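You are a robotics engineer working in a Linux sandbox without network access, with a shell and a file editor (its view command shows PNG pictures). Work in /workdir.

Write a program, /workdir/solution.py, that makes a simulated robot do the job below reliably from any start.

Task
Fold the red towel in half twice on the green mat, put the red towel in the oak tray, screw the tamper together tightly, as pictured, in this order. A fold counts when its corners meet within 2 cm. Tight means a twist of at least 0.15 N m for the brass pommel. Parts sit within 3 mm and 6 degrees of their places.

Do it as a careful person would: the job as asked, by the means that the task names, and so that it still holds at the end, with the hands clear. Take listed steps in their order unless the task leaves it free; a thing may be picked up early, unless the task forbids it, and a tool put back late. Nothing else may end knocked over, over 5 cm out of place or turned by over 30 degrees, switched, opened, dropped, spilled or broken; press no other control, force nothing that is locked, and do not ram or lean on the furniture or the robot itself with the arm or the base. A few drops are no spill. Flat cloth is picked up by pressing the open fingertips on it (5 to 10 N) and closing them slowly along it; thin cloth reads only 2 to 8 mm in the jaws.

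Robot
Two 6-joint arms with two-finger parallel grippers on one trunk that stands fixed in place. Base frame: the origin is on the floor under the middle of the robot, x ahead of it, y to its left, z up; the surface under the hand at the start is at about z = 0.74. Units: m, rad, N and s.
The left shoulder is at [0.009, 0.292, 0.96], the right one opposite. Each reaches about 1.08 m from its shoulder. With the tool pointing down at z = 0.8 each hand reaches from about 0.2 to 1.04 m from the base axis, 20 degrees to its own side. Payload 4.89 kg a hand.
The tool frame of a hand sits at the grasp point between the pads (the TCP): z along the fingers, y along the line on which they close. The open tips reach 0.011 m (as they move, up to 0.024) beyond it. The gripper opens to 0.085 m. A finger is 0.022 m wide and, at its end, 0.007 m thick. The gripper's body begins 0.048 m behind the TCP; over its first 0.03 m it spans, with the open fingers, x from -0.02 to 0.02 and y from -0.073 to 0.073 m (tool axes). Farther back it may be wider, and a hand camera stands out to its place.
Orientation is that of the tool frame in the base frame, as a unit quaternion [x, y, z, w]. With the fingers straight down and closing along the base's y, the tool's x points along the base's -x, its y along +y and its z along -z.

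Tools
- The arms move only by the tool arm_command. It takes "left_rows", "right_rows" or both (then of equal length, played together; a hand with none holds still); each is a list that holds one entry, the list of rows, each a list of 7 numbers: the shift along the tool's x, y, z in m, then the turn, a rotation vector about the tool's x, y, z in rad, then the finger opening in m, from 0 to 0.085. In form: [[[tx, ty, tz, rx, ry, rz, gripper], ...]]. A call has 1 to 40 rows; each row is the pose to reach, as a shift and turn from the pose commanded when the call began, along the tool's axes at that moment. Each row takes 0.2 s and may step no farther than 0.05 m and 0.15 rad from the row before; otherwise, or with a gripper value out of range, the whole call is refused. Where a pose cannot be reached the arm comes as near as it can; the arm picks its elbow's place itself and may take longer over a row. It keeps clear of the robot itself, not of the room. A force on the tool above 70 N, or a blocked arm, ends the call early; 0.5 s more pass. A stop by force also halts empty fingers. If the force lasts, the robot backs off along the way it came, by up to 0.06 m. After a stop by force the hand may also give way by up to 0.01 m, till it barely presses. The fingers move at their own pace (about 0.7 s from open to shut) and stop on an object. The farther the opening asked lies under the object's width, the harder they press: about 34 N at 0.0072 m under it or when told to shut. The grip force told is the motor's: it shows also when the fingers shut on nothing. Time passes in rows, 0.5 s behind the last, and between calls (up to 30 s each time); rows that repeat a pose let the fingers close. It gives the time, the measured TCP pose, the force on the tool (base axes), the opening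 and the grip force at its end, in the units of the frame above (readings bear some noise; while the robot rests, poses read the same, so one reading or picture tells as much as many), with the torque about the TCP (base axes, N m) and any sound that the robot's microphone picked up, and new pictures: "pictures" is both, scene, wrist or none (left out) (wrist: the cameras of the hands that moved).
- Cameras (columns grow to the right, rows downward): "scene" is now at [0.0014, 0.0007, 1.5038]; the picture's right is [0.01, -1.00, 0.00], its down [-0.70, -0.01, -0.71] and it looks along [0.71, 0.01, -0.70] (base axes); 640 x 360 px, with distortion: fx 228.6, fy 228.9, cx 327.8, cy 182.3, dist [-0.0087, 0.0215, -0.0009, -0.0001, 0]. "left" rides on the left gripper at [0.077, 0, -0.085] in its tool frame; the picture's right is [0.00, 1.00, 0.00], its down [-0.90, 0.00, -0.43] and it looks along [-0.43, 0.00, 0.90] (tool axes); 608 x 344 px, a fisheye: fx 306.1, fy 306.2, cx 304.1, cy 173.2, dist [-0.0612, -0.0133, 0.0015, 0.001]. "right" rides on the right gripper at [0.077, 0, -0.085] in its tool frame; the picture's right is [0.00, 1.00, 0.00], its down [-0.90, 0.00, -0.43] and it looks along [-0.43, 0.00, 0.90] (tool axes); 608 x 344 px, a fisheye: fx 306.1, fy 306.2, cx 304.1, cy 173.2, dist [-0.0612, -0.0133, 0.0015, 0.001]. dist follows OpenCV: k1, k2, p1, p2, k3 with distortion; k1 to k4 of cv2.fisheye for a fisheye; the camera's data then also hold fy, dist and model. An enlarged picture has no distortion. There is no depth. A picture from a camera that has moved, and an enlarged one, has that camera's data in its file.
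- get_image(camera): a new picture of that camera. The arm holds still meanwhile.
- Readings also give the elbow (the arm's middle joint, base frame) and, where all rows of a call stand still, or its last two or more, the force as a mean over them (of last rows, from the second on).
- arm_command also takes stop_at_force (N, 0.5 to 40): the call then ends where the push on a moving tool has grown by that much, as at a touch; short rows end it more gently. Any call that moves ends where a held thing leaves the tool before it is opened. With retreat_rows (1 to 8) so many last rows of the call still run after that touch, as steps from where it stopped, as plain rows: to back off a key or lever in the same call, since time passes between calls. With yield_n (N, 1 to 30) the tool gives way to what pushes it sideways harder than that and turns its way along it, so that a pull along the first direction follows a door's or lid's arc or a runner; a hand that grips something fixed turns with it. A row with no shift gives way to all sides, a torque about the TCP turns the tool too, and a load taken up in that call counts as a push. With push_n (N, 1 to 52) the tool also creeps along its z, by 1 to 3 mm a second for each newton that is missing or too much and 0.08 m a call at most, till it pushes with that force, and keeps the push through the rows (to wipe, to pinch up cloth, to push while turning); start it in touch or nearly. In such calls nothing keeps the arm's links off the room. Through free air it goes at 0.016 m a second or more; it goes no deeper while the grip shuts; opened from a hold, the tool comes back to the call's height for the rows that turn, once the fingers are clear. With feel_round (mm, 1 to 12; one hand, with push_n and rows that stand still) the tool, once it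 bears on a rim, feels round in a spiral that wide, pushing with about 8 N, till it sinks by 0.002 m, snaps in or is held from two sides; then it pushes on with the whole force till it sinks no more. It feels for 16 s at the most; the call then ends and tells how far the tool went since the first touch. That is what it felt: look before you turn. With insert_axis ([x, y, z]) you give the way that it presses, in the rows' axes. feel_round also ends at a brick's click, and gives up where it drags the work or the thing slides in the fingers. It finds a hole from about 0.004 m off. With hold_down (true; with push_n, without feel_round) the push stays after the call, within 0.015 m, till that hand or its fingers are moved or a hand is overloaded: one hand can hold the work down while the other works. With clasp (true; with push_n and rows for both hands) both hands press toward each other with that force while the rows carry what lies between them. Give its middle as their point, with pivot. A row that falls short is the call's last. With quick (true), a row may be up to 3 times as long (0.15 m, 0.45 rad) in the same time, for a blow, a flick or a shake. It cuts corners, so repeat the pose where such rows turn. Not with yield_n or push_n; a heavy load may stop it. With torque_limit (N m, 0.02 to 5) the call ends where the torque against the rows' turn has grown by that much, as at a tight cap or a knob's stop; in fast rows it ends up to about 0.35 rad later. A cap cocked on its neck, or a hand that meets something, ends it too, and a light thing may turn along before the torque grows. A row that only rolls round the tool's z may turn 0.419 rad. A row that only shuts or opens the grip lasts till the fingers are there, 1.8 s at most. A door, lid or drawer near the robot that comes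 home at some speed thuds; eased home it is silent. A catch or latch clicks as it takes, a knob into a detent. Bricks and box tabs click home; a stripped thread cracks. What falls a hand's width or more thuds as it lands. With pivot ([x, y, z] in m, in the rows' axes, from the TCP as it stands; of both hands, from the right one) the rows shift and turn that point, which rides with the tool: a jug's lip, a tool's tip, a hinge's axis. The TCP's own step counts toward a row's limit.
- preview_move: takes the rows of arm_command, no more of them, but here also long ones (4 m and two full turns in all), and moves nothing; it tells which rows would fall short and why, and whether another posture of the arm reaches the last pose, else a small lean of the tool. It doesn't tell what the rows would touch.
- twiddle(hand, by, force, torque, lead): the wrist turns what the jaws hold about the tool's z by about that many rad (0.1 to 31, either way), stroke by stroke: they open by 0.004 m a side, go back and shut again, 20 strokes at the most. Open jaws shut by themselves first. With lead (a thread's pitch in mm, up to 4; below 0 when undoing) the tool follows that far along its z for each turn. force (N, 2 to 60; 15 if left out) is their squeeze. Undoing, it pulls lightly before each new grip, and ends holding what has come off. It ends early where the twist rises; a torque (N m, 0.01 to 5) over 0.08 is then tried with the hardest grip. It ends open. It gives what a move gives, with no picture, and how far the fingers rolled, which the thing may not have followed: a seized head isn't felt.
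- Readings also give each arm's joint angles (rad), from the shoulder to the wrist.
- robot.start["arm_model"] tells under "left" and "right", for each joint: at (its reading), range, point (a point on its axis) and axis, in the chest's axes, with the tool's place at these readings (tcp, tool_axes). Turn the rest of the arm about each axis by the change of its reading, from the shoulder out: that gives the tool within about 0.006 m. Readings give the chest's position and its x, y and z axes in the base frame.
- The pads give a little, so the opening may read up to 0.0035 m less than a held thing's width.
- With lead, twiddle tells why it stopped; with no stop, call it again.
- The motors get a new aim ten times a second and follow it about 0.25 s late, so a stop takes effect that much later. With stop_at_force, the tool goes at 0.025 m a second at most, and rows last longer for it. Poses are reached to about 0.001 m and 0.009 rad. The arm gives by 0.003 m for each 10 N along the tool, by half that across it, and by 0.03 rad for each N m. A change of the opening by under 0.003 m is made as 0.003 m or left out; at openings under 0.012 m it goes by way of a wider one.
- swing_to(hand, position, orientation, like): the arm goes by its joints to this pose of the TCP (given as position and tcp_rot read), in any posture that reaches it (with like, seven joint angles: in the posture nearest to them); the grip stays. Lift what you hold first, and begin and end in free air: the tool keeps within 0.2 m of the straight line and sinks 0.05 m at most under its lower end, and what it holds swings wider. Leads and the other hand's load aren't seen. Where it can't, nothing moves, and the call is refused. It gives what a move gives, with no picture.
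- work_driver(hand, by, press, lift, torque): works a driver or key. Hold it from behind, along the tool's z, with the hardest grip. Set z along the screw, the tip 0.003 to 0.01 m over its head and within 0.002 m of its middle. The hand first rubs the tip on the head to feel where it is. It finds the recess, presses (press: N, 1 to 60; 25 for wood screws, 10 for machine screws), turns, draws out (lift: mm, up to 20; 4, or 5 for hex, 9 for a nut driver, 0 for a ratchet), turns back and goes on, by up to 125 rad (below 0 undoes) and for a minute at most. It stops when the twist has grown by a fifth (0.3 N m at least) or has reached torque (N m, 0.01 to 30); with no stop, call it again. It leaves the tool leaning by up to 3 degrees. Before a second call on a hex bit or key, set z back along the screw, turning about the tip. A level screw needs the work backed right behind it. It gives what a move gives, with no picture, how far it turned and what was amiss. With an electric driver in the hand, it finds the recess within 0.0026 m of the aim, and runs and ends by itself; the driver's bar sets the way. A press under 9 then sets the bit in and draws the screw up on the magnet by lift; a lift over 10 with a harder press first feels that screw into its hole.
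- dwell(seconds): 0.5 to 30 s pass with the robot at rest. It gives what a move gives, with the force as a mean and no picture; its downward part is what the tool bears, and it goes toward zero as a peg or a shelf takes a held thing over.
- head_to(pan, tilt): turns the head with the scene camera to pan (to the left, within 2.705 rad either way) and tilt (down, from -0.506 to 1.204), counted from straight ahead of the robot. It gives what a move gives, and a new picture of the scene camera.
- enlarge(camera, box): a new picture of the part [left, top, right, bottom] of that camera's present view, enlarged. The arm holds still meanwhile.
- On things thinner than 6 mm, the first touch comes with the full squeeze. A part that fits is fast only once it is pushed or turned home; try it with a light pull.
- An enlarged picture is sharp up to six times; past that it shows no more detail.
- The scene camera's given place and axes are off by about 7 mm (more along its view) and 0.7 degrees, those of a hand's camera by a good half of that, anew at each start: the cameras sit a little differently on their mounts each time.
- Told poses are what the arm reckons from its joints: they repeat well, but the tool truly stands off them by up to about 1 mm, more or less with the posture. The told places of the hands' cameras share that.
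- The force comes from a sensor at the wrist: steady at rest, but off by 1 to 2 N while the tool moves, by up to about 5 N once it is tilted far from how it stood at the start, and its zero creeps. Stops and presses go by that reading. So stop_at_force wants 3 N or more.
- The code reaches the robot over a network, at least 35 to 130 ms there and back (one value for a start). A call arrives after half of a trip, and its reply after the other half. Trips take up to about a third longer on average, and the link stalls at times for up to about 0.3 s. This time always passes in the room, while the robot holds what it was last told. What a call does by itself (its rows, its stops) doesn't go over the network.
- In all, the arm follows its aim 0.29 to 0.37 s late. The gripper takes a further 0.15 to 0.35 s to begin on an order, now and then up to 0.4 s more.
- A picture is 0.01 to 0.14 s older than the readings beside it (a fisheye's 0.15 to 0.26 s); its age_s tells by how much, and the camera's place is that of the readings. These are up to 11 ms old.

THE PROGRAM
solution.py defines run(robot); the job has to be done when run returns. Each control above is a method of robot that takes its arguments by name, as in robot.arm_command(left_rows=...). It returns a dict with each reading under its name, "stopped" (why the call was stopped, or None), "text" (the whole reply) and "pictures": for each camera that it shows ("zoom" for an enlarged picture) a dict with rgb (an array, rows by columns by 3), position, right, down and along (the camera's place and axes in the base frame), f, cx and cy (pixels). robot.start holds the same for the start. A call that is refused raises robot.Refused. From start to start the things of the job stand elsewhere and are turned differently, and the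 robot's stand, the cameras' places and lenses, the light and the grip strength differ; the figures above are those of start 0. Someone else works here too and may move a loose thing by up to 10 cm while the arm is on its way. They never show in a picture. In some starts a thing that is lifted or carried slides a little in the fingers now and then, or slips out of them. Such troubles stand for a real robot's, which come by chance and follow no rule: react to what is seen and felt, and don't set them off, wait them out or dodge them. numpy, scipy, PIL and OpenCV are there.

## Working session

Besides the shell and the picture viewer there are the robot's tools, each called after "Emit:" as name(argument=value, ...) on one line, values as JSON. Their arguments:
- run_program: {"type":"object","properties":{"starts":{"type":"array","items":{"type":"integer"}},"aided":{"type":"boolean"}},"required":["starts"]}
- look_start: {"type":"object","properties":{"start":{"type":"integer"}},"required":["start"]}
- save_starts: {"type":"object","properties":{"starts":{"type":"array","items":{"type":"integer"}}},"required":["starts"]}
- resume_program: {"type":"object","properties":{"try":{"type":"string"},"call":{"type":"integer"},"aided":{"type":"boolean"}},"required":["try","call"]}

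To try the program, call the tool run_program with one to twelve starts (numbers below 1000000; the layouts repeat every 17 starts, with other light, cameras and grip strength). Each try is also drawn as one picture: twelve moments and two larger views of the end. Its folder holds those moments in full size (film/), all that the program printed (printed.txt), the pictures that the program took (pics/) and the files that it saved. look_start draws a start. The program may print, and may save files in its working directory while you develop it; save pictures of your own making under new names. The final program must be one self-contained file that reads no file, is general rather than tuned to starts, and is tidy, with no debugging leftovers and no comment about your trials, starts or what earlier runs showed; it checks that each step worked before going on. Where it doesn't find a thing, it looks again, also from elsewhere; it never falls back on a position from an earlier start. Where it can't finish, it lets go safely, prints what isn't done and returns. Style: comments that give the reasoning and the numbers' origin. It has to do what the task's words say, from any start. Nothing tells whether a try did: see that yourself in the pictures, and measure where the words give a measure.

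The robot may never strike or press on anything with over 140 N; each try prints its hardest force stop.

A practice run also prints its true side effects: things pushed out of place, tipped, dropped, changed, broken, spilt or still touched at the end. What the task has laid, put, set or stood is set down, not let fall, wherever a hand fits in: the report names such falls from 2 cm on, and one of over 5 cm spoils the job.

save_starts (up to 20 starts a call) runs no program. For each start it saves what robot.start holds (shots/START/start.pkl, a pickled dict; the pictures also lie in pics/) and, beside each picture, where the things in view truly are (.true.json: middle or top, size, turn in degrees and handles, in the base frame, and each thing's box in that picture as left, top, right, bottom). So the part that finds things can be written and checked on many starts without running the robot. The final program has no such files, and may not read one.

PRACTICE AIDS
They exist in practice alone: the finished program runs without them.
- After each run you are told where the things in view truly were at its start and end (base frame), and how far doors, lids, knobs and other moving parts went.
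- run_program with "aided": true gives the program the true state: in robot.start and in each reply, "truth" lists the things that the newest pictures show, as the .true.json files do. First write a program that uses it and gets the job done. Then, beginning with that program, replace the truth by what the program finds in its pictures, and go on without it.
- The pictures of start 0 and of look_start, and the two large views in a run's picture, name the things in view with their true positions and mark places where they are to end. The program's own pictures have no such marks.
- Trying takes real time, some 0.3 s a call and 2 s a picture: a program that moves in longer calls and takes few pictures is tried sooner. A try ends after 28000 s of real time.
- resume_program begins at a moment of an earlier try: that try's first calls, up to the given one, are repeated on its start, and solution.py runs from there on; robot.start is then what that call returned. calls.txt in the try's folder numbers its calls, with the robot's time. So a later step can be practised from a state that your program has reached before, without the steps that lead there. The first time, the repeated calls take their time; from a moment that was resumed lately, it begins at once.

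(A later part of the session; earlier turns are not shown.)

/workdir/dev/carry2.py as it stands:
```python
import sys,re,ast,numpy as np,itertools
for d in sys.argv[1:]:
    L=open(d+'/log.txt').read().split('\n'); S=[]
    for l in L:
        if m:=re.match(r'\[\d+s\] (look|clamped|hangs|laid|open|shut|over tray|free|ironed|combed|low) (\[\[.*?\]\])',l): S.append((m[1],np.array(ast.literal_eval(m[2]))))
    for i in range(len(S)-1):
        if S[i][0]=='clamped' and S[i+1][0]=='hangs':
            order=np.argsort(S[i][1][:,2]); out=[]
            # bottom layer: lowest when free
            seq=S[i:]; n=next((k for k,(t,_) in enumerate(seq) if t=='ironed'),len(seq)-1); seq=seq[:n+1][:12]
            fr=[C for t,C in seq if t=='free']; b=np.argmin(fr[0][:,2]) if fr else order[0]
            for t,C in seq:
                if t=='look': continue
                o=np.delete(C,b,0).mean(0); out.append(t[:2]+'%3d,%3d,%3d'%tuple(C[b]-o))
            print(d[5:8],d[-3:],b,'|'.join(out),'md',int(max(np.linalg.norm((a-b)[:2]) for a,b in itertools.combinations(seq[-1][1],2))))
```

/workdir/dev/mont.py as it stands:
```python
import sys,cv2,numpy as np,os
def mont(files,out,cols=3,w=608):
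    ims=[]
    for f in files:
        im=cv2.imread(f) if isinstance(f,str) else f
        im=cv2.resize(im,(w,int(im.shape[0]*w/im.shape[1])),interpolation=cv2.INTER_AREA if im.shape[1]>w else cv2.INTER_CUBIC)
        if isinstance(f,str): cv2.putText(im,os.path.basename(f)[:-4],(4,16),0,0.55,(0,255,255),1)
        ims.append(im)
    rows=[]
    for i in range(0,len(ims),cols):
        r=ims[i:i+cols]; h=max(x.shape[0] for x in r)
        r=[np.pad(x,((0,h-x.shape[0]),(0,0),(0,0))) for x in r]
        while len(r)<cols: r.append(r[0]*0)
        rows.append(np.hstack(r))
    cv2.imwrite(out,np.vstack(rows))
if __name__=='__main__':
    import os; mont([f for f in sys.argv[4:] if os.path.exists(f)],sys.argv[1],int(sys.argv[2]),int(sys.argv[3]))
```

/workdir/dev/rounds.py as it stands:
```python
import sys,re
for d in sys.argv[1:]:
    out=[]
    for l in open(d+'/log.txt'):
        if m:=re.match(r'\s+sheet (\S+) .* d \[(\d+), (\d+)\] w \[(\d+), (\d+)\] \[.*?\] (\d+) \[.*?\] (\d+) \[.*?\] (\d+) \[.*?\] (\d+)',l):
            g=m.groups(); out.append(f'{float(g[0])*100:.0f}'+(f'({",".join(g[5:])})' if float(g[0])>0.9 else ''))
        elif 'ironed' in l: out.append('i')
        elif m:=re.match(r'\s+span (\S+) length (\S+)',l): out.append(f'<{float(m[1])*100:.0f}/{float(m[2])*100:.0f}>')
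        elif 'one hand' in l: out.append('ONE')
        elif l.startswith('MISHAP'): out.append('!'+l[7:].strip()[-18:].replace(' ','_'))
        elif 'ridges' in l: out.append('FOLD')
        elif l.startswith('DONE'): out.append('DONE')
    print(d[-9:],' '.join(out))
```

Emit:
run_program(starts=[207,208,209,211,212,213,214,215,216,221,222,223], aided=true)

```text
start 207: the program ran to its end; ended at 388 s after 204 calls; force stops 0; side effects: none; picture: runs/087_start207/film.png
truly, at the start (base frame, m): red towel middle [0.783, -0.088, 0.763], its own corners [[0.728, -0.098, 0.743], [0.813, -0.185, 0.749], [0.817, -0.104, 0.795], [0.804, 0.027, 0.743]], 25% lying open; green mat top [0.745, -0.095, 0.742], turned -90.0 degrees; towel tray top [0.723, 0.239, 0.746], turned -91.0 degrees; tamping disc middle [1.057, -0.33, 0.777], turned -48.0 degrees; blue levelling collar middle [0.655, -0.357, 0.745], turned 100.0 degrees; walnut tamper grip middle [0.827, -0.474, 0.758], turned -178.0 degrees; brass pommel middle [0.758, -0.362, 0.749], turned -57.0 degrees; new seal middle [0.675, -0.503, 0.745], turned -90.0 degrees; brass crown disc middle [0.655, -0.581, 0.745], turned -90.0 degrees; oak tray middle [0.723, 0.239, 0.754], turned -91.0 degrees; cracked seal middle [0.76, -0.503, 0.745], turned -90.0 degrees; knurled nut middle [0.655, -0.653, 0.748], turned -90.0 degrees
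truly, at the end (base frame, m): red towel middle [0.715, 0.233, 0.75], its own corners [[0.634, 0.293, 0.754], [0.651, 0.273, 0.747], [0.64, 0.292, 0.761], [0.635, 0.289, 0.764]], 26% lying open; green mat top [0.745, -0.095, 0.742], turned -90.0 degrees; towel tray top [0.723, 0.239, 0.746], turned -91.0 degrees; tamping disc middle [1.057, -0.33, 0.777], turned -48.0 degrees; blue levelling collar middle [0.655, -0.357, 0.745], turned 100.0 degrees; walnut tamper grip middle [0.827, -0.474, 0.758], turned -178.0 degrees; brass pommel middle [0.758, -0.362, 0.749], turned -57.0 degrees; new seal middle [0.675, -0.503, 0.745], turned -90.0 degrees; cracked seal middle [0.76, -0.503, 0.745], turned -90.0 degrees; oak tray middle [0.723, 0.239, 0.754], turned -91.0 degrees; brass crown disc middle [0.655, -0.581, 0.745], turned -90.0 degrees; knurled nut middle [0.655, -0.653, 0.748], turned -90.0 degrees; yellow tray middle [0.72, -0.76, 0.751], turned -90.0 degrees; leaflet middle [1.009, -0.67, 0.873], turned -90.0 degrees

start 208: the program ran to its end; ended at 759 s after 437 calls; force stops 0; side effects: none; picture: runs/087_start208/film.png
truly, at the start (base frame, m): red towel middle [0.814, 0.034, 0.758], its own corners [[0.756, 0.031, 0.743], [0.75, -0.1, 0.745], [0.862, -0.028, 0.743], [0.876, 0.157, 0.743]], 29% lying open; green mat top [0.795, -0.045, 0.742], turned -90.0 degrees; towel tray top [0.862, 0.291, 0.746], turned -89.0 degrees; tamping disc middle [0.944, -0.343, 0.777], turned -36.0 degrees; blue levelling collar middle [0.841, -0.289, 0.745], turned -2.0 degrees; walnut tamper grip middle [0.728, -0.295, 0.758], turned -98.0 degrees; brass pommel middle [0.728, -0.355, 0.749], turned 122.0 degrees; new seal middle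 [0.725, -0.453, 0.745], turned -90.0 degrees; brass crown disc middle [0.705, -0.531, 0.745], turned -90.0 degrees; cracked seal middle [0.81, -0.453, 0.745], turned -90.0 degrees; knurled nut middle [0.705, -0.603, 0.748], turned -90.0 degrees
truly, at the end (base frame, m): red towel middle [0.765, 0.054, 0.754], its own corners [[0.773, 0.016, 0.744], [0.76, -0.044, 0.754], [0.806, -0.062, 0.744], [0.815, 0.11, 0.752]], 30% lying open; green mat top [0.795, -0.045, 0.742], turned -90.0 degrees; towel tray top [0.862, 0.291, 0.746], turned -89.0 degrees; tamping disc middle [0.944, -0.343, 0.777], turned -36.0 degrees; blue levelling collar middle [0.841, -0.289, 0.745], turned -2.0 degrees; walnut tamper grip middle [0.728, -0.295, 0.758], turned -98.0 degrees; brass pommel middle [0.728, -0.355, 0.749], turned 122.0 degrees; new seal middle [0.725, -0.453, 0.745], turned -90.0 degrees; cracked seal middle [0.81, -0.453, 0.745], turned -90.0 degrees; brass crown disc middle [0.705, -0.531, 0.745], turned -90.0 degrees; knurled nut middle [0.705, -0.603, 0.748], turned -90.0 degrees; yellow tray middle [0.77, -0.71, 0.751], turned -90.0 degrees; leaflet middle [1.059, -0.62, 0.873], turned -90.0 degrees
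the towel slipped out of the fingers; trying again

start 209: the program ran to its end; ended at 259 s after 130 calls; force stops 0; side effects: none; picture: runs/087_start209/film.png
truly, at the start (base frame, m): red towel middle [0.772, -0.002, 0.76], its own corners [[0.697, -0.026, 0.743], [0.777, -0.102, 0.748], [0.811, -0.078, 0.743], [0.759, 0.121, 0.744]], 25% lying open; green mat top [0.745, 0.005, 0.742], turned -90.0 degrees; towel tray top [0.755, 0.342, 0.746], turned -92.0 degrees; tamping disc middle [0.908, -0.184, 0.778], turned -156.0 degrees; blue levelling collar middle [0.783, -0.266, 0.745], turned -76.0 degrees; walnut tamper grip middle [0.86, -0.334, 0.758], turned 15.0 degrees; brass pommel middle [0.614, -0.304, 0.749], turned 46.0 degrees; brass crown disc middle [0.655, -0.481, 0.745], turned -90.0 degrees; new seal middle [0.675, -0.403, 0.745], turned -90.0 degrees; knurled nut middle [0.655, -0.553, 0.748], turned -90.0 degrees; cracked seal middle [0.76, -0.403, 0.745], turned -90.0 degrees; yellow tray middle [0.72, -0.66, 0.751], turned -90.0 degrees; leaflet middle [1.009, -0.57, 0.873], turned -90.0 degrees; oak tray middle [0.755, 0.342, 0.754], turned -92.0 degrees
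truly, at the end (base frame, m): red towel middle [0.747, 0.332, 0.75], its own corners [[0.667, 0.395, 0.751], [0.667, 0.39, 0.747], [0.667, 0.39, 0.758], [0.662, 0.388, 0.752]], 25% lying open; green mat top [0.745, 0.005, 0.742], turned -90.0 degrees; towel tray top [0.755, 0.342, 0.746], turned -92.0 degrees; tamping disc middle [0.908, -0.184, 0.778], turned -156.0 degrees; blue levelling collar middle [0.783, -0.266, 0.745], turned -76.0 degrees; walnut tamper grip middle [0.86, -0.334, 0.758], turned 15.0 degrees; brass pommel middle [0.614, -0.304, 0.749], turned 46.0 degrees; new seal middle [0.675, -0.403, 0.745], turned -90.0 degrees; cracked seal middle [0.76, -0.403, 0.745], turned -90.0 degrees; oak tray middle [0.755, 0.342, 0.754], turned -92.0 degrees; brass crown disc middle [0.655, -0.481, 0.745], turned -90.0 degrees; knurled nut middle [0.655, -0.553, 0.748], turned -90.0 degrees; yellow tray middle [0.72, -0.66, 0.751], turned -90.0 degrees; leaflet middle [1.009, -0.57, 0.873], turned -90.0 degrees

start 211: the program ran to its end; ended at 705 s after 387 calls; force stops 0; side effects: none; picture: runs/087_start211/film.png
truly, at the start (base frame, m): red towel middle [0.746, 0.007, 0.762], its own corners [[0.693, -0.021, 0.743], [0.791, -0.085, 0.749], [0.799, -0.05, 0.743], [0.687, 0.12, 0.744]], 22% lying open; green mat top [0.745, 0.005, 0.742], turned -90.0 degrees; towel tray top [0.707, 0.329, 0.746], turned -93.0 degrees; tamping disc middle [0.657, -0.235, 0.777], turned -125.0 degrees; blue levelling collar middle [0.998, -0.165, 0.745], turned 75.0 degrees; walnut tamper grip middle [0.841, -0.295, 0.758], turned 47.0 degrees; brass pommel middle [0.597, -0.343, 0.749], turned -39.0 degrees; new seal middle [0.675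, -0.403, 0.745], turned -90.0 degrees; brass crown disc middle [0.655, -0.481, 0.745], turned -90.0 degrees; knurled nut middle [0.655, -0.553, 0.748], turned -90.0 degrees; cracked seal middle [0.76, -0.403, 0.745], turned -90.0 degrees; oak tray middle [0.707, 0.329, 0.754], turned -93.0 degrees; yellow tray middle [0.72, -0.66, 0.751], turned -90.0 degrees
truly, at the end (base frame, m): red towel middle [0.706, 0.323, 0.751], its own corners [[0.638, 0.391, 0.752], [0.63, 0.384, 0.753], [0.619, 0.378, 0.756], [0.617, 0.373, 0.747]], 27% lying open; green mat top [0.745, 0.005, 0.742], turned -90.0 degrees; towel tray top [0.707, 0.329, 0.746], turned -93.0 degrees; tamping disc middle [0.657, -0.235, 0.777], turned -125.0 degrees; blue levelling collar middle [0.998, -0.165, 0.745], turned 75.0 degrees; walnut tamper grip middle [0.841, -0.295, 0.758], turned 47.0 degrees; brass pommel middle [0.597, -0.343, 0.749], turned -39.0 degrees; new seal middle [0.675, -0.403, 0.745], turned -90.0 degrees; cracked seal middle [0.76, -0.403, 0.745], turned -90.0 degrees; oak tray middle [0.707, 0.329, 0.754], turned -93.0 degrees; brass crown disc middle [0.655, -0.481, 0.745], turned -90.0 degrees; knurled nut middle [0.655, -0.553, 0.748], turned -90.0 degrees; yellow tray middle [0.72, -0.66, 0.751], turned -90.0 degrees; leaflet middle [1.009, -0.57, 0.873], turned -90.0 degrees; leaflet middle [1.059, 0.101, 0.873], turned -89.0 degrees
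the towel does not lie folded in the tray; trying again

start 212: the program ran to its end; ended at 547 s after 299 calls; force stops 0; side effects: none; picture: runs/087_start212/film.png
truly, at the start (base frame, m): red towel middle [0.763, 0.007, 0.76], its own corners [[0.69, 0.002, 0.743], [0.752, -0.091, 0.747], [0.785, -0.05, 0.771], [0.826, 0.122, 0.743]], 24% lying open; green mat top [0.745, 0.005, 0.742], turned -90.0 degrees; towel tray top [0.713, 0.328, 0.746], turned -91.0 degrees; tamping disc middle [0.917, -0.284, 0.777], turned 153.0 degrees; blue levelling collar middle [0.752, -0.317, 0.745], turned -62.0 degrees; walnut tamper grip middle [0.836, -0.266, 0.758], turned -44.0 degrees; brass pommel middle [0.679, -0.235, 0.749], turned -20.0 degrees; new seal middle [0.675, -0.403, 0.745], turned -90.0 degrees; cracked seal middle [0.76, -0.403, 0.745], turned -90.0 degrees; brass crown disc middle [0.655, -0.481, 0.745], turned -90.0 degrees; knurled nut middle [0.655, -0.553, 0.748], turned -90.0 degrees; yellow tray middle [0.72, -0.66, 0.751], turned -90.0 degrees; leaflet middle [1.009, -0.57, 0.873], turned -90.0 degrees; oak tray middle [0.713, 0.328, 0.754], turned -91.0 degrees
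truly, at the end (base frame, m): red towel middle [0.713, 0.321, 0.753], its own corners [[0.635, 0.385, 0.747], [0.633, 0.379, 0.748], [0.638, 0.384, 0.749], [0.639, 0.382, 0.756]], 26% lying open; green mat top [0.745, 0.005, 0.742], turned -90.0 degrees; towel tray top [0.713, 0.328, 0.746], turned -91.0 degrees; tamping disc middle [0.917, -0.284, 0.777], turned 153.0 degrees; blue levelling collar middle [0.752, -0.317, 0.745], turned -62.0 degrees; walnut tamper grip middle [0.836, -0.266, 0.758], turned -44.0 degrees; brass pommel middle [0.679, -0.235, 0.749], turned -20.0 degrees; new seal middle [0.675, -0.403, 0.745], turned -90.0 degrees; cracked seal middle [0.76, -0.403, 0.745], turned -90.0 degrees; oak tray middle [0.713, 0.328, 0.754], turned -91.0 degrees; brass crown disc middle [0.655, -0.481, 0.745], turned -90.0 degrees; knurled nut middle [0.655, -0.553, 0.748], turned -90.0 degrees; yellow tray middle [0.72, -0.66, 0.751], turned -90.0 degrees; leaflet middle [1.009, -0.57, 0.873], turned -90.0 degrees
the second fold is askew; trying again

start 213: the program ran to its end; ended at 725 s after 410 calls; force stops 0; side effects: none; picture: runs/087_start213/film.png
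truly, at the start (base frame, m): red towel middle [0.766, 0.001, 0.758], its own corners [[0.706, 0.003, 0.743], [0.702, -0.126, 0.745], [0.819, -0.067, 0.743], [0.793, 0.129, 0.743]], 28% lying open; green mat top [0.745, 0.005, 0.742], turned -90.0 degrees; towel tray top [0.799, 0.342, 0.746], turned -86.0 degrees; tamping disc middle [0.94, -0.198, 0.777], turned -71.0 degrees; blue levelling collar middle [0.773, -0.303, 0.745], turned 172.0 degrees; walnut tamper grip middle [0.651, -0.27, 0.758], turned 45.0 degrees; brass pommel middle [1.046, -0.179, 0.749], turned 30.0 degrees; new seal middle [0.675, -0.403, 0.745], turned -90.0 degrees; brass crown disc middle [0.655, -0.481, 0.745], turned -90.0 degrees; cracked seal middle [0.76, -0.403, 0.745], turned -90.0 degrees; oak tray middle [0.799, 0.342, 0.754], turned -86.0 degrees
truly, at the end (base frame, m): red towel middle [0.792, 0.34, 0.75], its own corners [[0.703, 0.394, 0.758], [0.703, 0.385, 0.756], [0.712, 0.397, 0.747], [0.706, 0.397, 0.757]], 27% lying open; green mat top [0.745, 0.005, 0.742], turned -90.0 degrees; towel tray top [0.799, 0.342, 0.746], turned -86.0 degrees; tamping disc middle [0.94, -0.198, 0.777], turned -71.0 degrees; blue levelling collar middle [0.773, -0.303, 0.745], turned 172.0 degrees; walnut tamper grip middle [0.651, -0.27, 0.758], turned 45.0 degrees; brass pommel middle [1.046, -0.179, 0.749], turned 30.0 degrees; new seal middle [0.675, -0.403, 0.745], turned -90.0 degrees; cracked seal middle [0.76, -0.403, 0.745], turned -90.0 degrees; oak tray middle [0.799, 0.342, 0.754], turned -86.0 degrees; brass crown disc middle [0.655, -0.481, 0.745], turned -90.0 degrees; knurled nut middle [0.655, -0.553, 0.748], turned -90.0 degrees; yellow tray middle [0.72, -0.66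, 0.751], turned -90.0 degrees; leaflet middle [1.046, 0.118, 0.873], turned -93.0 degrees; leaflet middle [1.009, -0.57, 0.873], turned -90.0 degrees

start 214: the program ran to its end; ended at 409 s after 244 calls; force stops 0; side effects: none; picture: runs/087_start214/film.png
truly, at the start (base frame, m): red towel middle [0.903, 0.003, 0.763], its own corners [[0.847, -0.022, 0.743], [0.929, -0.102, 0.761], [0.949, -0.042, 0.749], [0.892, 0.107, 0.743]], 22% lying open; green mat top [0.845, 0.005, 0.742], turned -90.0 degrees; towel tray top [0.828, 0.324, 0.746], turned -89.0 degrees; tamping disc middle [0.976, -0.301, 0.777], turned 133.0 degrees; blue levelling collar middle [0.875, -0.304, 0.745], turned -64.0 degrees; walnut tamper grip middle [0.783, -0.327, 0.758], turned 38.0 degrees; brass pommel middle [0.75, -0.262, 0.749], turned -146.0 degrees; brass crown disc middle [0.755, -0.481, 0.745], turned -90.0 degrees; new seal middle [0.775, -0.403, 0.745], turned -90.0 degrees; knurled nut middle [0.755, -0.553, 0.748], turned -90.0 degrees; cracked seal middle [0.86, -0.403, 0.745], turned -90.0 degrees; yellow tray middle [0.82, -0.66, 0.751], turned -90.0 degrees; oak tray middle [0.828, 0.324, 0.754], turned -89.0 degrees
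truly, at the end (base frame, m): red towel middle [0.821, 0.318, 0.751], its own corners [[0.728, 0.362, 0.751], [0.735, 0.36, 0.749], [0.74, 0.371, 0.751], [0.726, 0.355, 0.753]], 26% lying open; green mat top [0.845, 0.005, 0.742], turned -90.0 degrees; towel tray top [0.828, 0.324, 0.746], turned -89.0 degrees; tamping disc middle [0.976, -0.301, 0.777], turned 133.0 degrees; blue levelling collar middle [0.875, -0.304, 0.745], turned -64.0 degrees; walnut tamper grip middle [0.783, -0.327, 0.758], turned 38.0 degrees; brass pommel middle [0.75, -0.262, 0.749], turned -146.0 degrees; new seal middle [0.775, -0.403, 0.745], turned -90.0 degrees; cracked seal middle [0.86, -0.403, 0.745], turned -90.0 degrees; oak tray middle [0.828, 0.324, 0.754], turned -89.0 degrees; brass crown disc middle [0.755, -0.481, 0.745], turned -90.0 degrees; knurled nut middle [0.755, -0.553, 0.748], turned -90.0 degrees; yellow tray middle [0.82, -0.66, 0.751], turned -90.0 degrees; leaflet middle [1.109, -0.57, 0.873], turned -90.0 degrees; leaflet middle [1.178, -0.121, 0.873], turned -100.0 degrees

start 215: the program ran to its end; ended at 777 s after 420 calls; force stops 0; side effects: none; picture: runs/087_start215/film.png
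truly, at the start (base frame, m): red towel middle [0.776, -0.03, 0.76], its own corners [[0.72, -0.046, 0.743], [0.806, -0.128, 0.749], [0.827, -0.101, 0.743], [0.73, 0.079, 0.743]], 22% lying open; green mat top [0.795, -0.045, 0.742], turned -90.0 degrees; towel tray top [0.856, 0.287, 0.746], turned -92.0 degrees; tamping disc middle [0.894, -0.356, 0.777], turned -170.0 degrees; blue levelling collar middle [0.952, -0.129, 0.747], turned 16.0 degrees; walnut tamper grip middle [0.786, -0.31, 0.758], turned -46.0 degrees; brass pommel middle [0.683, -0.333, 0.749], turned 114.0 degrees; brass crown disc middle [0.705, -0.531, 0.745], turned -90.0 degrees; new seal middle [0.725, -0.453, 0.745], turned -90.0 degrees; knurled nut middle [0.705, -0.603, 0.748], turned -90.0 degrees; cracked seal middle [0.81, -0.453, 0.745], turned -90.0 degrees; oak tray middle [0.856, 0.287, 0.754], turned -92.0 degrees; yellow tray middle [0.77, -0.71, 0.751], turned -90.0 degrees
truly, at the end (base frame, m): red towel middle [0.796, -0.041, 0.746], its own corners [[0.662, -0.21, 0.744], [0.731, 0.126, 0.755], [0.913, 0.125, 0.769], [0.907, -0.208, 0.747]], 86% lying open; green mat top [0.795, -0.045, 0.742], turned -90.0 degrees; towel tray top [0.856, 0.287, 0.746], turned -92.0 degrees; tamping disc middle [0.894, -0.356, 0.777], turned -170.0 degrees; blue levelling collar middle [0.952, -0.129, 0.747], turned 16.0 degrees; walnut tamper grip middle [0.786, -0.31, 0.758], turned -46.0 degrees; brass pommel middle [0.683, -0.333, 0.749], turned 114.0 degrees; new seal middle [0.725, -0.453, 0.745], turned -90.0 degrees; cracked seal middle [0.81, -0.453, 0.745], turned -90.0 degrees; brass crown disc middle [0.705, -0.531, 0.745], turned -90.0 degrees; knurled nut middle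 [0.705, -0.603, 0.748], turned -90.0 degrees; yellow tray middle [0.77, -0.71, 0.751], turned -90.0 degrees; leaflet middle [1.059, -0.62, 0.873], turned -90.0 degrees; leaflet middle [1.119, -0.146, 0.873], turned -94.0 degrees
the first fold is askew; trying again
the first fold is askew; trying again
the towel slipped out of the fingers; trying again

start 216: the program ran to its end; ended at 332 s after 168 calls; force stops 0; side effects: none; picture: runs/087_start216/film.png
truly, at the start (base frame, m): red towel middle [0.784, -0.039, 0.759], its own corners [[0.705, -0.056, 0.747], [0.779, -0.14, 0.748], [0.804, -0.127, 0.743], [0.795, 0.085, 0.743]], 22% lying open; green mat top [0.745, -0.045, 0.742], turned -90.0 degrees; towel tray top [0.725, 0.304, 0.746], turned -92.0 degrees; tamping disc middle [0.622, -0.355, 0.777], turned -159.0 degrees; blue levelling collar middle [1.004, -0.252, 0.745], turned -12.0 degrees; walnut tamper grip middle [0.878, -0.34, 0.758], turned -83.0 degrees; brass pommel middle [0.747, -0.323, 0.749], turned 40.0 degrees; brass crown disc middle [0.655, -0.531, 0.745], turned -90.0 degrees; new seal middle [0.675, -0.453, 0.745], turned -90.0 degrees; knurled nut middle [0.655, -0.603, 0.748], turned -90.0 degrees; cracked seal middle [0.76, -0.453, 0.745], turned -90.0 degrees; yellow tray middle [0.72, -0.71, 0.751], turned -90.0 degrees; oak tray middle [0.725, 0.304, 0.754], turned -92.0 degrees
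truly, at the end (base frame, m): red towel middle [0.722, 0.307, 0.75], its own corners [[0.643, 0.369, 0.756], [0.641, 0.365, 0.757], [0.642, 0.368, 0.747], [0.637, 0.366, 0.747]], 26% lying open; green mat top [0.745, -0.045, 0.742], turned -90.0 degrees; towel tray top [0.725, 0.304, 0.746], turned -92.0 degrees; tamping disc middle [0.622, -0.355, 0.777], turned -159.0 degrees; blue levelling collar middle [1.004, -0.252, 0.745], turned -12.0 degrees; walnut tamper grip middle [0.878, -0.34, 0.758], turned -83.0 degrees; brass pommel middle [0.747, -0.323, 0.749], turned 40.0 degrees; new seal middle [0.675, -0.453, 0.745], turned -90.0 degrees; cracked seal middle [0.76, -0.453, 0.745], turned -90.0 degrees; oak tray middle [0.725, 0.304, 0.754], turned -92.0 degrees; brass crown disc middle [0.655, -0.531, 0.745], turned -90.0 degrees; knurled nut middle [0.655, -0.603, 0.748], turned -90.0 degrees; yellow tray middle [0.72, -0.71, 0.751], turned -90.0 degrees; leaflet middle [1.009, -0.62, 0.873], turned -90.0 degrees
the towel slipped out of the fingers; trying again

start 221: the program ran to its end; ended at 253 s after 130 calls; force stops 0; side effects: none; picture: runs/087_start221/film.png
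truly, at the start (base frame, m): red towel middle [0.752, -0.069, 0.759], its own corners [[0.696, -0.089, 0.743], [0.788, -0.161, 0.748], [0.823, -0.126, 0.743], [0.709, 0.045, 0.743]], 23% lying open; towel tray top [0.775, 0.306, 0.746], turned -90.0 degrees; tamping disc middle [0.908, -0.333, 0.777], turned -94.0 degrees; blue levelling collar middle [0.813, -0.302, 0.745], turned 6.0 degrees; walnut tamper grip middle [0.654, -0.443, 0.758], turned -44.0 degrees; brass pommel middle [0.731, -0.312, 0.749], turned -172.0 degrees; new seal middle [0.725, -0.453, 0.745], turned -90.0 degrees; brass crown disc middle [0.705, -0.531, 0.745], turned -90.0 degrees; knurled nut middle [0.705, -0.603, 0.748], turned -90.0 degrees; cracked seal middle [0.81, -0.453, 0.745], turned -90.0 degrees; oak tray middle [0.775, 0.306, 0.754], turned -90.0 degrees
truly, at the end (base frame, m): red towel middle [0.777, 0.31, 0.753], its own corners [[0.691, 0.362, 0.751], [0.696, 0.358, 0.752], [0.691, 0.354, 0.747], [0.687, 0.352, 0.748]], 23% lying open; green mat top [0.795, -0.045, 0.742], turned -90.0 degrees; towel tray top [0.775, 0.306, 0.746], turned -90.0 degrees; tamping disc middle [0.908, -0.333, 0.777], turned -94.0 degrees; blue levelling collar middle [0.813, -0.302, 0.745], turned 6.0 degrees; walnut tamper grip middle [0.654, -0.443, 0.758], turned -44.0 degrees; brass pommel middle [0.731, -0.312, 0.749], turned -172.0 degrees; new seal middle [0.725, -0.453, 0.745], turned -90.0 degrees; cracked seal middle [0.81, -0.453, 0.745], turned -90.0 degrees; oak tray middle [0.775, 0.306, 0.754], turned -90.0 degrees; brass crown disc middle [0.705, -0.531, 0.745], turned -90.0 degrees; knurled nut middle [0.705, -0.603, 0.748], turned -90.0 degrees; yellow tray middle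 [0.77, -0.71, 0.751], turned -90.0 degrees; leaflet middle [1.059, -0.62, 0.873], turned -90.0 degrees

start 222: the program ran to its end; ended at 811 s after 442 calls; force stops 0; side effects: none; picture: runs/087_start222/film.png
truly, at the start (base frame, m): red towel middle [0.83, -0.013, 0.76], its own corners [[0.754, -0.026, 0.746], [0.821, -0.111, 0.744], [0.84, -0.098, 0.759], [0.848, 0.105, 0.744]], 21% lying open; green mat top [0.845, 0.005, 0.742], turned -90.0 degrees; towel tray top [0.842, 0.336, 0.746], turned -90.0 degrees; tamping disc middle [0.814, -0.321, 0.777], turned -137.0 degrees; blue levelling collar middle [0.912, -0.229, 0.746], turned -125.0 degrees; walnut tamper grip middle [0.935, -0.33, 0.758], turned 19.0 degrees; brass pommel middle [0.72, -0.236, 0.749], turned 7.0 degrees; new seal middle [0.775, -0.403, 0.745], turned -90.0 degrees; brass crown disc middle [0.755, -0.481, 0.745], turned -90.0 degrees; oak tray middle [0.842, 0.336, 0.754], turned -90.0 degrees; cracked seal middle [0.86, -0.403, 0.745], turned -90.0 degrees; knurled nut middle [0.755, -0.553, 0.748], turned -90.0 degrees; yellow tray middle [0.82, -0.66, 0.751], turned -90.0 degrees
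truly, at the end (base frame, m): red towel middle [0.738, 0.067, 0.747], its own corners [[0.657, 0.129, 0.732], [0.656, 0.116, 0.732], [0.664, 0.121, 0.751], [0.645, 0.109, 0.743]], 28% lying open; green mat top [0.845, 0.005, 0.742], turned -90.0 degrees; towel tray top [0.842, 0.336, 0.746], turned -90.0 degrees; tamping disc middle [0.814, -0.321, 0.777], turned -137.0 degrees; blue levelling collar middle [0.911, -0.23, 0.746], turned -125.0 degrees; walnut tamper grip middle [0.935, -0.33, 0.758], turned 19.0 degrees; brass pommel middle [0.72, -0.236, 0.749], turned 7.0 degrees; new seal middle [0.775, -0.403, 0.745], turned -90.0 degrees; cracked seal middle [0.86, -0.403, 0.745], turned -90.0 degrees; brass crown disc middle [0.755, -0.481, 0.745], turned -90.0 degrees; knurled nut middle [0.755, -0.553, 0.748], turned -90.0 degrees; leaflet middle [1.124, -0.013, 0.873], turned -88.0 degrees; yellow tray middle [0.82, -0.66, 0.751], turned -90.0 degrees; leaflet middle [1.109, -0.57, 0.873], turned -90.0 degrees
the towel slipped out of the fingers; trying again
the first fold is askew; trying again
the second fold is askew; trying again

start 223: the program ran to its end; ended at 285 s after 150 calls; force stops 0; side effects: none; picture: runs/087_start223/film.png
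truly, at the start (base frame, m): red towel middle [0.862, 0.061, 0.762], its own corners [[0.81, 0.041, 0.744], [0.916, -0.017, 0.745], [0.929, 0.005, 0.747], [0.796, 0.152, 0.743]], 20% lying open; green mat top [0.845, 0.005, 0.742], turned -90.0 degrees; towel tray top [0.814, 0.347, 0.746], turned -93.0 degrees; tamping disc middle [0.955, -0.303, 0.777], turned 157.0 degrees; blue levelling collar middle [0.877, -0.252, 0.745], turned -93.0 degrees; walnut tamper grip middle [0.72, -0.26, 0.758], turned -9.0 degrees; brass pommel middle [0.784, -0.312, 0.749], turned 55.0 degrees; new seal middle [0.775, -0.403, 0.745], turned -90.0 degrees; brass crown disc middle [0.755, -0.481, 0.745], turned -90.0 degrees; cracked seal middle [0.86, -0.403, 0.745], turned -90.0 degrees; knurled nut middle [0.755, -0.553, 0.748], turned -90.0 degrees
truly, at the end (base frame, m): red towel middle [0.804, 0.352, 0.75], its own corners [[0.726, 0.413, 0.757], [0.725, 0.41, 0.758], [0.727, 0.416, 0.747], [0.724, 0.415, 0.754]], 26% lying open; green mat top [0.845, 0.005, 0.742], turned -90.0 degrees; towel tray top [0.814, 0.347, 0.746], turned -93.0 degrees; tamping disc middle [0.955, -0.303, 0.777], turned 157.0 degrees; blue levelling collar middle [0.877, -0.252, 0.745], turned -93.0 degrees; walnut tamper grip middle [0.72, -0.26, 0.758], turned -9.0 degrees; brass pommel middle [0.784, -0.312, 0.749], turned 55.0 degrees; new seal middle [0.775, -0.403, 0.745], turned -90.0 degrees; cracked seal middle [0.86, -0.403, 0.745], turned -90.0 degrees; oak tray middle [0.814, 0.347, 0.754], turned -93.0 degrees; brass crown disc middle [0.755, -0.481, 0.745], turned -90.0 degrees; knurled nut middle [0.755, -0.553, 0.748], turned -90.0 degrees; yellow tray middle [0.82, -0.66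, 0.751], turned -90.0 degrees; leaflet middle [1.109, -0.57, 0.873], turned -90.0 degrees
```

```bash
cd /workdir; python3 dev/rounds.py runs/087_*; python3 dev/corners.py runs/087_*; python3 dev/accept.py runs/087_*; python3 dev/carry2.py runs/087_*
```

```text
_start207 29 <31/15> 43 <32/23> 100(0,2,3,15) i 101(0,1,1,12) <32/22> 90 i 101(3,12,14,8) i 101(3,11,5,5) i 101(3,12,5,6) <32/22> 101(7,5,4,14) i 102(7,5,3,8) FOLD 51 i 26 27 i 27 DONE
_start208 30 <38/16> 56 <27/23> 84 !out_of_the_fingers ONE 33 <32/17> 44 <24/20> 80 <26/23> 84 <27/23> 88 i 80 i 80 <28/23> 81 <27/23> 87 i 79 i 79 <42/14> 47 <30/22> 73 <32/22> 98(3,11,9,11) i 99(1,10,0,10) i 98(1,11,0,7) <32/22> 100(4,4,4,7) <32/22> 100(4,11,11,0) i 100(4,10,0,2) i 100(6,10,0,3) <34/23> 99(7,9,12,0) i 99(7,10,10,0) i 68 ONE 31
_start209 26 <31/16> 63 <32/22> 99(1,4,5,5) i 100(2,4,4,0) FOLD 50 i 25 26 i 26 DONE
_start211 25 <31/17> 58 <30/16> 43 <40/15> 56 <30/22> 86 <33/22> 101(6,1,12,0) i 102(6,2,9,2) FOLD 52 i 26 27 !folded_in_the_tray ONE 43 <32/18> 78 <33/16> 75 <34/15> 74 <34/15> 70 <30/23> 91(3,3,4,1) i 101(3,3,1,6) i 101(3,2,0,6) FOLD 51 i 26 26 i 26 DONE
_start212 26 <32/18> 50 <27/23> 84 <32/22> 99(1,3,10,8) i 100(1,3,8,1) FOLD 51 i 24 !cond_fold_is_askew ONE 37 <25/16> 40 <35/18> 55 <34/16> 57 <30/25> 99(4,2,8,0) i 99(4,2,7,0) FOLD 51 i 25 25 i 25 DONE
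_start213 29 <38/12> 56 <25/22> 80 <32/22> 86 i 97(2,14,17,0) i 97(3,13,15,14) i 98(4,10,13,14) <32/22> 99(12,5,6,12) i 99(12,5,2,17) i 99(12,4,4,16) <31/22> 98(1,13,5,3) i 98(3,13,10,4) i 99(2,13,10,3) <29/24> 96(12,3,5,11) i 97(12,3,3,15) i 99(12,3,1,16) <32/22> 97(1,9,11,4) i 98(1,9,3,3) i 98(1,13,4,2) <32/22> 97(4,5,7,8) i 98(4,5,4,16) <33/22> 98(3,12,12,3) i 98(3,12,3,2) i 98(3,12,3,3) FOLD 50 i 26 26 i 26 DONE
_start214 24 <29/20> 55 <27/21> 69 <29/22> 91(4,5,8,10) 91(4,6,9,10) i 90(5,6,9,10) <27/22> 91(5,8,13,1) 91(5,8,12,1) i 90(6,8,13,1) <34/23> 99(0,3,3,7) i 99(0,3,3,3) FOLD 51 i 25 26 i 26 DONE
_start215 24 <33/15> 49 <24/23> 66 <23/22> 60 <30/17> 59 <30/21> 73 <31/22> 98(7,2,5,10) i 100(7,2,4,16) <30/22> 99(2,11,15,8) i 101(2,12,14,4) i 101(2,8,14,4) <33/22> 102(12,3,6,4) i 98(13,4,3,2) i 98(5,4,6,1) FOLD 52 !irst_fold_is_askew <21/17> 54 <41/17> 51 <29/22> 92(3,7,6,9) <32/22> 100(7,8,1,4) i 100(6,7,2,5) FOLD 54 !irst_fold_is_askew <21/18> 54 <43/17> 40 <27/33> !out_of_the_fingers ONE 37 <41/15> 53 <28/24> 89
_start216 23 <29/16> 55 !out_of_the_fingers ONE 44 <28/14> 55 <32/23> 100(0,6,15,6) i 101(0,5,9,2) FOLD 51 i 26 25 i 25 DONE
_start221 24 <30/16> 48 <33/23> 98(1,0,3,5) i 98(2,1,1,3) FOLD 51 i 26 22 i 23 DONE
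_start222 22 <30/11> 45 <18/22> 60 <39/18> 55 <26/19> 43 <37/6> 29 <38/6> 26 <36/10> 39 <32/19> 49 <43/13> !out_of_the_fingers ONE 38 <30/18> 51 <40/13> 58 <31/21> 94(2,4,0,7) i 96(3,4,0,0) FOLD 51 !irst_fold_is_askew <20/18> 51 <28/25> 72 ONE 37 <39/15> 56 <30/21> 86 <31/22> 101(3,5,3,17) i 101(2,5,3,7) FOLD 51 i 26 !cond_fold_is_askew
_start223 21 <33/15> 59 <30/23> 87 <26/22> 99(4,3,17,3) i 100(4,4,1,2) FOLD 51 i 26 25 i 25 DONE
087_207  NL*b7 z0  NR b5 z0  FL b3 z8  FR*b8 z1   | f1 N16 F 9 | 14/17 o[8,5,6,4] z[16,16,6,0] | 26/28 o[2,2,7,19] z[21,20,11,0] | 26/28 o[2,2,4,22] z[17,14,7,0] 
087_209  NL*b2 z0  NR b4 z10 FL b4 z4  FR*b0 z13  | f1 N11 F 3 |  8/13 o[6,3,2,3] z[5,12,6,0] |  7/13 o[4,1,3,1] z[5,13,4,0] |  8/11 o[5,0,5,0] z[5,11,4,0] 
087_211  NL b6 z0  NR*b2 z5  FL*b9 z5  FR b2 z1   | f1 N 7 F14 | 16/23 o[6,3,9,6] z[20,20,3,0] | 18/22 o[7,7,11,11] z[14,13,2,0] lded in the tray
087_211  NL*b3 z5  NR b2 z0  FL b0 z6  FR*b6 z4   | f1 N 7 F 8 | 25/29 o[3,15,6,9] z[15,16,12,0] | 26/26 o[5,17,5,8] z[6,6,8,0] | 27/28 o[6,16,6,10] z[6,5,9,0] 
087_212  NL*b1 z0  NR b3 z0  FL b8 z0  FR*b1 z12  | f1 N 4 F 5 | 27/35 o[9,13,13,12] z[23,24,7,0] nd fold is askew
087_212  NL b4 z14 NR*b2 z1  FL*b7 z0  FR b0 z0   | f1 N 3 F 9 |  7/18 o[1,1,3,3] z[9,18,2,0] |  7/10 o[2,3,4,2] z[2,9,1,0] |  7/10 o[1,2,5,2] z[2,9,1,0] 
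087_213  NL b3 z0  NR*b12z0  FL*b3 z13 FR b3 z7   | f1 N14 F16 | 15/18 o[5,9,2,6] z[13,10,13,0] | 14/17 o[2,11,1,5] z[13,10,12,0] | 15/17 o[2,10,2,7] z[11,9,10,0] 
087_214  NL*b0 z0  NR b3 z0  FL b3 z9  FR*b3 z2   | f1 N13 F10 | 18/18 o[9,8,4,4] z[8,11,0,3] | 21/21 o[7,13,4,4] z[4,3,3,0] | 21/21 o[8,13,3,3] z[4,2,2,0] 
087_215  NL*b5 z6  NR b4 z0  FL b6 z10 FR*b1 z13  | f1 N30 F19 st fold is askew
087_215  NL b6 z1  NR*b7 z4  FL*b2 z2  FR b5 z0   | f1 N26 F43 st fold is askew
087_216  NL b0 z0  NR*b5 z0  FL*b9 z0  FR b2 z11  | f1 N 8 F11 | 10/19 o[3,1,7,1] z[19,19,5,0] |  6/14 o[3,2,3,2] z[13,13,0,0] |  6/11 o[2,2,4,1] z[9,10,0,0] 
087_221  NL b2 z0  NR*b1 z0  FL*b1 z8  FR b3 z6   | f1 N 5 F13 | 10/15 o[5,5,3,4] z[12,13,9,0] |  9/10 o[6,3,4,1] z[5,6,1,0] | 10/11 o[6,5,5,2] z[4,5,1,0] 
087_222  NL*b3 z0  NR b4 z0  FL b0 z0  FR*b0 z12  | f1 N 5 F39 st fold is askew
087_222  NL*b2 z3  NR b5 z3  FL b3 z0  FR*b7 z16  | f1 N11 F 7 | 23/25 o[14,7,10,2] z[11,19,0,0] nd fold is askew
087_223  NL b4 z0  NR*b4 z1  FL*b1 z14 FR b2 z0   | f1 N 4 F15 |  7/16 o[1,2,1,6] z[14,15,9,0] |  6/15 o[1,4,2,1] z[13,14,8,0] |  6/12 o[1,4,1,2] z[10,11,7,0] 
087_212   7>  7/ 7  b0 [4, 2, 7, 0] | st d [177, 178] w [253, 251] b [8, 8] sh [3, -2] [2, -9] | pk d [179, 177] w [123, 128] b 6 top [-3, 3] END
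087_223   7>  6/ 6  b0 [4, 4, 1, 2] | st d [178, 180] w [253, 249] b [15, 8] sh [0, -4] [-8, -13] | pk d [182, 175] w [125, 125] b 5 top [0, 0] END
087_209   8>  7/ 8  b0 [2, 4, 4, 0] | st d [180, 181] w [246, 251] b [4, 9] sh [-11, 1] [-3, -2] | pk d [190, 174] w [115, 133] b 4 top [-7, 6] END
087_216  10>  6/ 6  b0 [0, 5, 9, 2] | st d [179, 180] w [254, 249] b [17, 1] sh [-3, -8] [-2, -11] | pk d [178, 176] w [125, 124] b 3 top [-3, 0] END
087_221  10>  9/10  b0 [2, 1, 1, 3] | st d [177, 179] w [252, 252] b [14, 1] sh [-1, -5] [-11, -8] | pk d [180, 174] w [124, 127] b 5 top [0, -10] END
087_207  14> 26/26  b0 [7, 5, 3, 8] | st d [178, 183] w [250, 251] b [6, 14] sh [6, 15] [-7, 6] | pk d [187, 178] w [119, 127] b 7 top [2, 9] END
087_213  15> 14/15  b0 [3, 12, 3, 3] | st d [179, 181] w [251, 248] b [15, 11] sh [-3, -14] [-8, -14] | pk d [186, 175] w [121, 128] b 7 top [-5, -4] END
087_211  16> 18     b0 [6, 2, 9, 2] | st d [181, 183] w [257, 252] b [11, 7] sh [-5, -5] [1, -14] | pk d [191, 174] w [125, 125] b 12 top [7, -1] e tray
087_214  18> 21/21  b0 [0, 3, 3, 3] | st d [178, 179] w [252, 248] b [3, 12] sh [-12, 6] [-9, 5] | pk d [185, 171] w [118, 130] b 9 top [1, 7] END
087_222  23>        b0 [2, 5, 3, 7] | st d [181, 179] w [255, 249] b [10, 15] sh [-9, 7] [-1, 7] | pk d [191, 177] w [131, 124] b 19 top [14, -3]  askew
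087_211  25> 26/27  b0 [3, 2, 0, 6] | st d [179, 174] w [258, 251] b [9, 7] sh [-2, 7] [-6, 6] | pk d [190, 175] w [132, 125] b 14 top [8, 3] END
087_212  27>        b0 [1, 3, 8, 1] | st d [180, 179] w [249, 255] b [11, 8] sh [4, -1] [-5, 1] | pk d [177, 179] w [124, 114] b 8 top [-1, 11]  askew
087 207 1 cl -1, -3,-15|ha-11, -2,-15|la -2,-16,-31|op -3,-20,-29|sh -2,-16,-30|ov-12, -6,-25|la -7,-22,-23|op  1,-24,-22|fr 11,-18,-17|ir 14,-18,-12 md 26
087 209 1 cl  1, -3,-14|ha-14,-10,-16|la -2, -3,-14|op -2, -3,-15|sh -3, -2,-15|ov-14, -9,-16|la-12, -8,-18|op -5, -7,-14|fr  0, -1, -7|ir  1, -1, -6 md 8
087 211 2 cl -3, -2, -1|ha -3, -2,  1|la -3, -2,  0|op-10,  0, -2|sh -5,  0,  2|ov -4,  0,  2|la -4,  1,  1|op -9,  0, -2|fr-13,  0, -9 md 18
087 211 3 cl -5,-13,  0|ha -4,-13,  3|la -5,-13,  2|op -8,-13, -1|sh -4,-13,  3|ov -5,-13,  3|la -5,-12,  6|op -8,-13,  1|fr-10,-10, -6|ir-12,-11, -6 md 27
087 212 0 cl -3,  4, -5|ha -3,  4, -1|la -4,  4, -3|op -4,  4, -3|sh -3,  3, -3|ov -2,  4, -2|la  0,  2, -3|op -4,  3, -5|fr -2,  2, -4|ir -1,  3, -4 md 7
087 213 2 cl  8,  4,-17|ha -2,  6,-18|la -3,-14,-19|op -6,-10,-25|sh -2,-13,-19|ov -5,  2,-19|la -1, -1,-19|op -1,  2,-22|fr  6,  5,-11|ir  8,  5,-10 md 15
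087 214 1 cl  6, -5,-10|ha -2, -5,-11|la -2,-16,-20|op  2,-13,-16|sh -1,-16,-19|ov -4, -6,-12|la  0,-10,-11|op  2, -8,-10|fr  4, -2, -3|ir  3, -2, -2 md 21
087 216 2 cl  0, -1,-12|ha -9, -1,-11|la -2,  0,-11|op -4,  1,-13|sh  0,  2,-10|ov -7, -1,-11|la -8,-12,-12|op -6, -8,-15|fr  1,  2, -8|ir  1,  1, -6 md 6
087 221 2 cl -1,  1, -9|ha -7,  0, -7|la  0,  3, -5|op -3,  2, -8|sh -1,  3, -6|ov -8,  0, -8|la -5, -2, -9|op -3, -1,-11|fr  0,  0, -4|ir  0, -3, -3 md 10
087 223 2 cl  3,  2,-17|ha -7,  3,-15|la -2,  3,-16|op -4,  3,-17|sh  0,  3,-14|ov -3,  3,-14|la -8, -9,-19|op-11, -8,-22|fr  1,  3,-11|ir  2,  3, -9 md 6
```

```bash
cd /workdir/runs; for s in 207 211 214; do ls 087_start$s/*_w.jpg; done; grep -n -E "look|sheet|top layer|face|over \[|free \[|clamped|ironed" 087_start211/log.txt | tail -22 | cut -c1-220; grep -n -E "look|sheet|top layer|face|over \[|free \[|clamped|ironed" 087_start214/log.txt | tail -22 | cut -c1-220
```

```text
087_start207/d018_w.jpg
087_start207/d023_w.jpg
087_start207/d026_w.jpg
087_start211/d016_w.jpg
087_start211/d021_w.jpg
087_start211/d043_w.jpg
087_start211/d048_w.jpg
087_start211/d051_w.jpg
087_start214/d020_w.jpg
087_start214/d025_w.jpg
087_start214/d028_w.jpg
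163:[542s] look [[615,-162,743],[614,191,748],[855,191,752],[858,-145,748]] 0.99 [244,241,353,336,427,415] w 84.8 40.3 
164:  sheet 1.009 box [253, 362] -0.0 d [247, 246] w [361, 348] [612, 198] 3 [615, -162] 3 [860, 194] 1 [861, -154] 6
165:[553s] ironed [[615,-161,743],[614,191,748],[858,193,749],[857,-146,747]] 0.99 [242,244,352,339,429,415] w 65.3 64.7 
166:[555s] look [[615,-161,743],[614,191,748],[858,193,749],[857,-146,747]] 0.99 [242,244,352,339,429,415] w 85.3 40.0 
167:  sheet 1.013 box [254, 362] -0.01 d [248, 247] w [362, 349] [613, 198] 3 [613, -163] 2 [862, 195] 0 [861, -154] 6
176:[596s] look [[556,-106,733],[554,-99,739],[546,145,745],[552,139,734]] 0.51 [245,244,9,14,251,238] w 84.8 40.3 
177:  sheet 0.508 box [179, 255] 0.0 d [179, 174] w [258, 251] [550, 151] 9 [552, -106] 7 [730, 148] 1 [727, -103] 9
178:  face 1.0 dd 0.005 endoff 0.009 short 0.005
180:[606s] clamped [[553,-100,753],[553,-93,758],[546,144,746],[552,139,735]] 0.51 [240,237,9,13,244,233] w 84.8 2.3 
185:[626s] over [[563,129,776],[551,126,763],[550,139,745],[552,132,733]] 0.23 [44,22,18,14,35,31] w 3.1 2.9 
187:[630s] free [[568,156,748],[560,141,748],[550,138,746],[552,132,733]] 0.25 [33,11,17,14,26,19] w 22.1 21.6 
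188:[644s] ironed [[563,154,748],[560,141,747],[550,139,744],[553,131,732]] 0.26 [30,11,13,15,20,19] w 65.5 21.6 
189:[647s] look [[563,154,748],[560,141,747],[550,139,744],[553,131,732]] 0.26 [30,11,13,15,20,19] w 85.3 39.5 
190:  sheet 0.26 box [187, 129] -0.0 d [190, 175] w [132, 125] [551, 157] 14 [553, 25] 10 [741, 154] 12 [729, 29] 0
191:  top layer [8.878, 3.257]
194:[661s] clamped [[569,152,754],[564,141,755],[559,136,756],[559,130,755]] 0.25 [24,7,12,6,19,12] w 4.4 39.5 
203:[686s] free [[641,392,753],[632,384,753],[622,379,755],[621,375,747]] 0.25 [27,11,12,9,23,15] w 20.3 39.5 
205:[690s] look [[641,392,753],[632,384,753],[622,379,755],[621,375,747]] 0.25 [27,11,12,9,23,15] w 84.8 39.5 
206:  sheet 0.255 box [189, 131] -0.05 d [175, 178] w [127, 129] [626, 393] 11 [622, 266] 1 [802, 386] 15 [800, 256] 0
208:[702s] ironed [[638,391,752],[630,384,753],[619,378,756],[617,373,747]] 0.27 [28,13,11,10,23,18] w 65.3 39.5 
210:[704s] look [[638,391,752],[630,384,753],[619,378,756],[617,373,747]] 0.27 [28,13,11,10,23,18] w 85.3 39.5 
211:  sheet 0.259 box [193, 129] -0.06 d [189, 175] w [129, 125] [616, 393] 13 [624, 264] 0 [805, 380] 12 [800, 255] 0
83:[242s] look [[946,178,749],[950,-171,748],[714,-181,743],[709,173,743]] 0.97 [237,236,349,354,427,420] w 85.2 40.0 
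84:  sheet 0.992 box [249, 360] 0.03 d [236, 245] w [356, 348] [708, 170] 0 [713, -186] 3 [945, 169] 3 [958, -179] 7
85:[256s] ironed [[948,173,752],[954,-171,745],[714,-181,743],[709,173,743]] 0.97 [239,240,344,354,424,422] w 65.2 64.8 
86:[258s] look [[948,173,752],[954,-171,745],[714,-181,743],[709,173,743]] 0.97 [239,240,344,354,424,422] w 85.2 40.0 
87:  sheet 0.99 box [249, 360] 0.03 d [236, 243] w [356, 345] [708, 171] 0 [713, -184] 3 [944, 170] 3 [957, -174] 3
96:[301s] look [[649,130,738],[658,125,738],[666,-120,743],[654,-114,742]] 0.5 [244,245,10,13,251,239] w 84.8 40.4 
97:  sheet 0.514 box [184, 255] 0.04 d [178, 179] w [252, 248] [648, 129] 3 [656, -122] 12 [826, 135] 0 [836, -112] 0
98:  face 1.0 dd -0.001 endoff 0.006 short 0.005
100:[311s] clamped [[649,130,739],[658,125,738],[665,-118,753],[654,-111,759]] 0.5 [242,244,10,14,249,237] w 84.8 2.4 
105:[329s] over [[642,121,733],[651,114,733],[663,119,763],[647,107,765]] 0.25 [35,33,11,20,37,33] w 2.4 2.4 
107:[333s] free [[643,121,732],[651,114,733],[661,119,745],[642,107,740]] 0.26 [16,16,11,23,22,13] w 22.4 21.6 
108:[344s] ironed [[644,121,730],[651,114,733],[653,124,741],[640,111,738]] 0.26 [13,13,10,19,15,12] w 65.2 21.6 
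109:[348s] look [[644,121,730],[651,114,733],[653,124,741],[640,111,738]] 0.26 [13,13,10,19,15,12] w 85.2 40.4 
110:  sheet 0.247 box [184, 131] 0.13 d [185, 171] w [118, 130] [638, 118] 9 [654, 1] 12 [820, 152] 10 [825, 21] 0
111:  top layer [1.441, 7.411]
114:[362s] clamped [[645,121,764],[655,113,756],[657,124,770],[644,111,766]] 0.26 [10,18,15,19,14,15] w 4.0 40.4 
123:[388s] free [[727,361,752],[735,359,749],[740,370,752],[726,354,753]] 0.26 [7,12,9,21,16,11] w 20.0 40.4 
125:[392s] look [[727,361,752],[735,359,749],[740,370,752],[726,354,753]] 0.26 [7,12,9,21,16,11] w 85.2 40.4 
126:  sheet 0.262 box [194, 133] 0.1 d [174, 192] w [119, 133] [725, 367] 1 [729, 247] 11 [898, 389] 0 [921, 258] 4
128:[405s] ironed [[728,362,751],[735,360,749],[740,371,751],[726,355,753]] 0.26 [8,12,8,21,15,11] w 64.8 40.4 
130:[407s] look [[728,362,751],[735,360,749],[740,371,751],[726,355,753]] 0.26 [8,12,8,21,15,11] w 84.8 40.4 
131:  sheet 0.264 box [196, 132] 0.09 d [174, 194] w [121, 131] [725, 367] 0 [728, 246] 13 [899, 389] 0 [922, 260] 4
```

```bash
cd /workdir/runs; python3 ../dev/mont.py /tmp/m.jpg 3 520 087_start207/d018_w.jpg 087_start211/d043_w.jpg 087_start214/d020_w.jpg 087_start207/d026_w.jpg 087_start211/d051_w.jpg 087_start214/d028_w.jpg
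```

```text
(no output)
```

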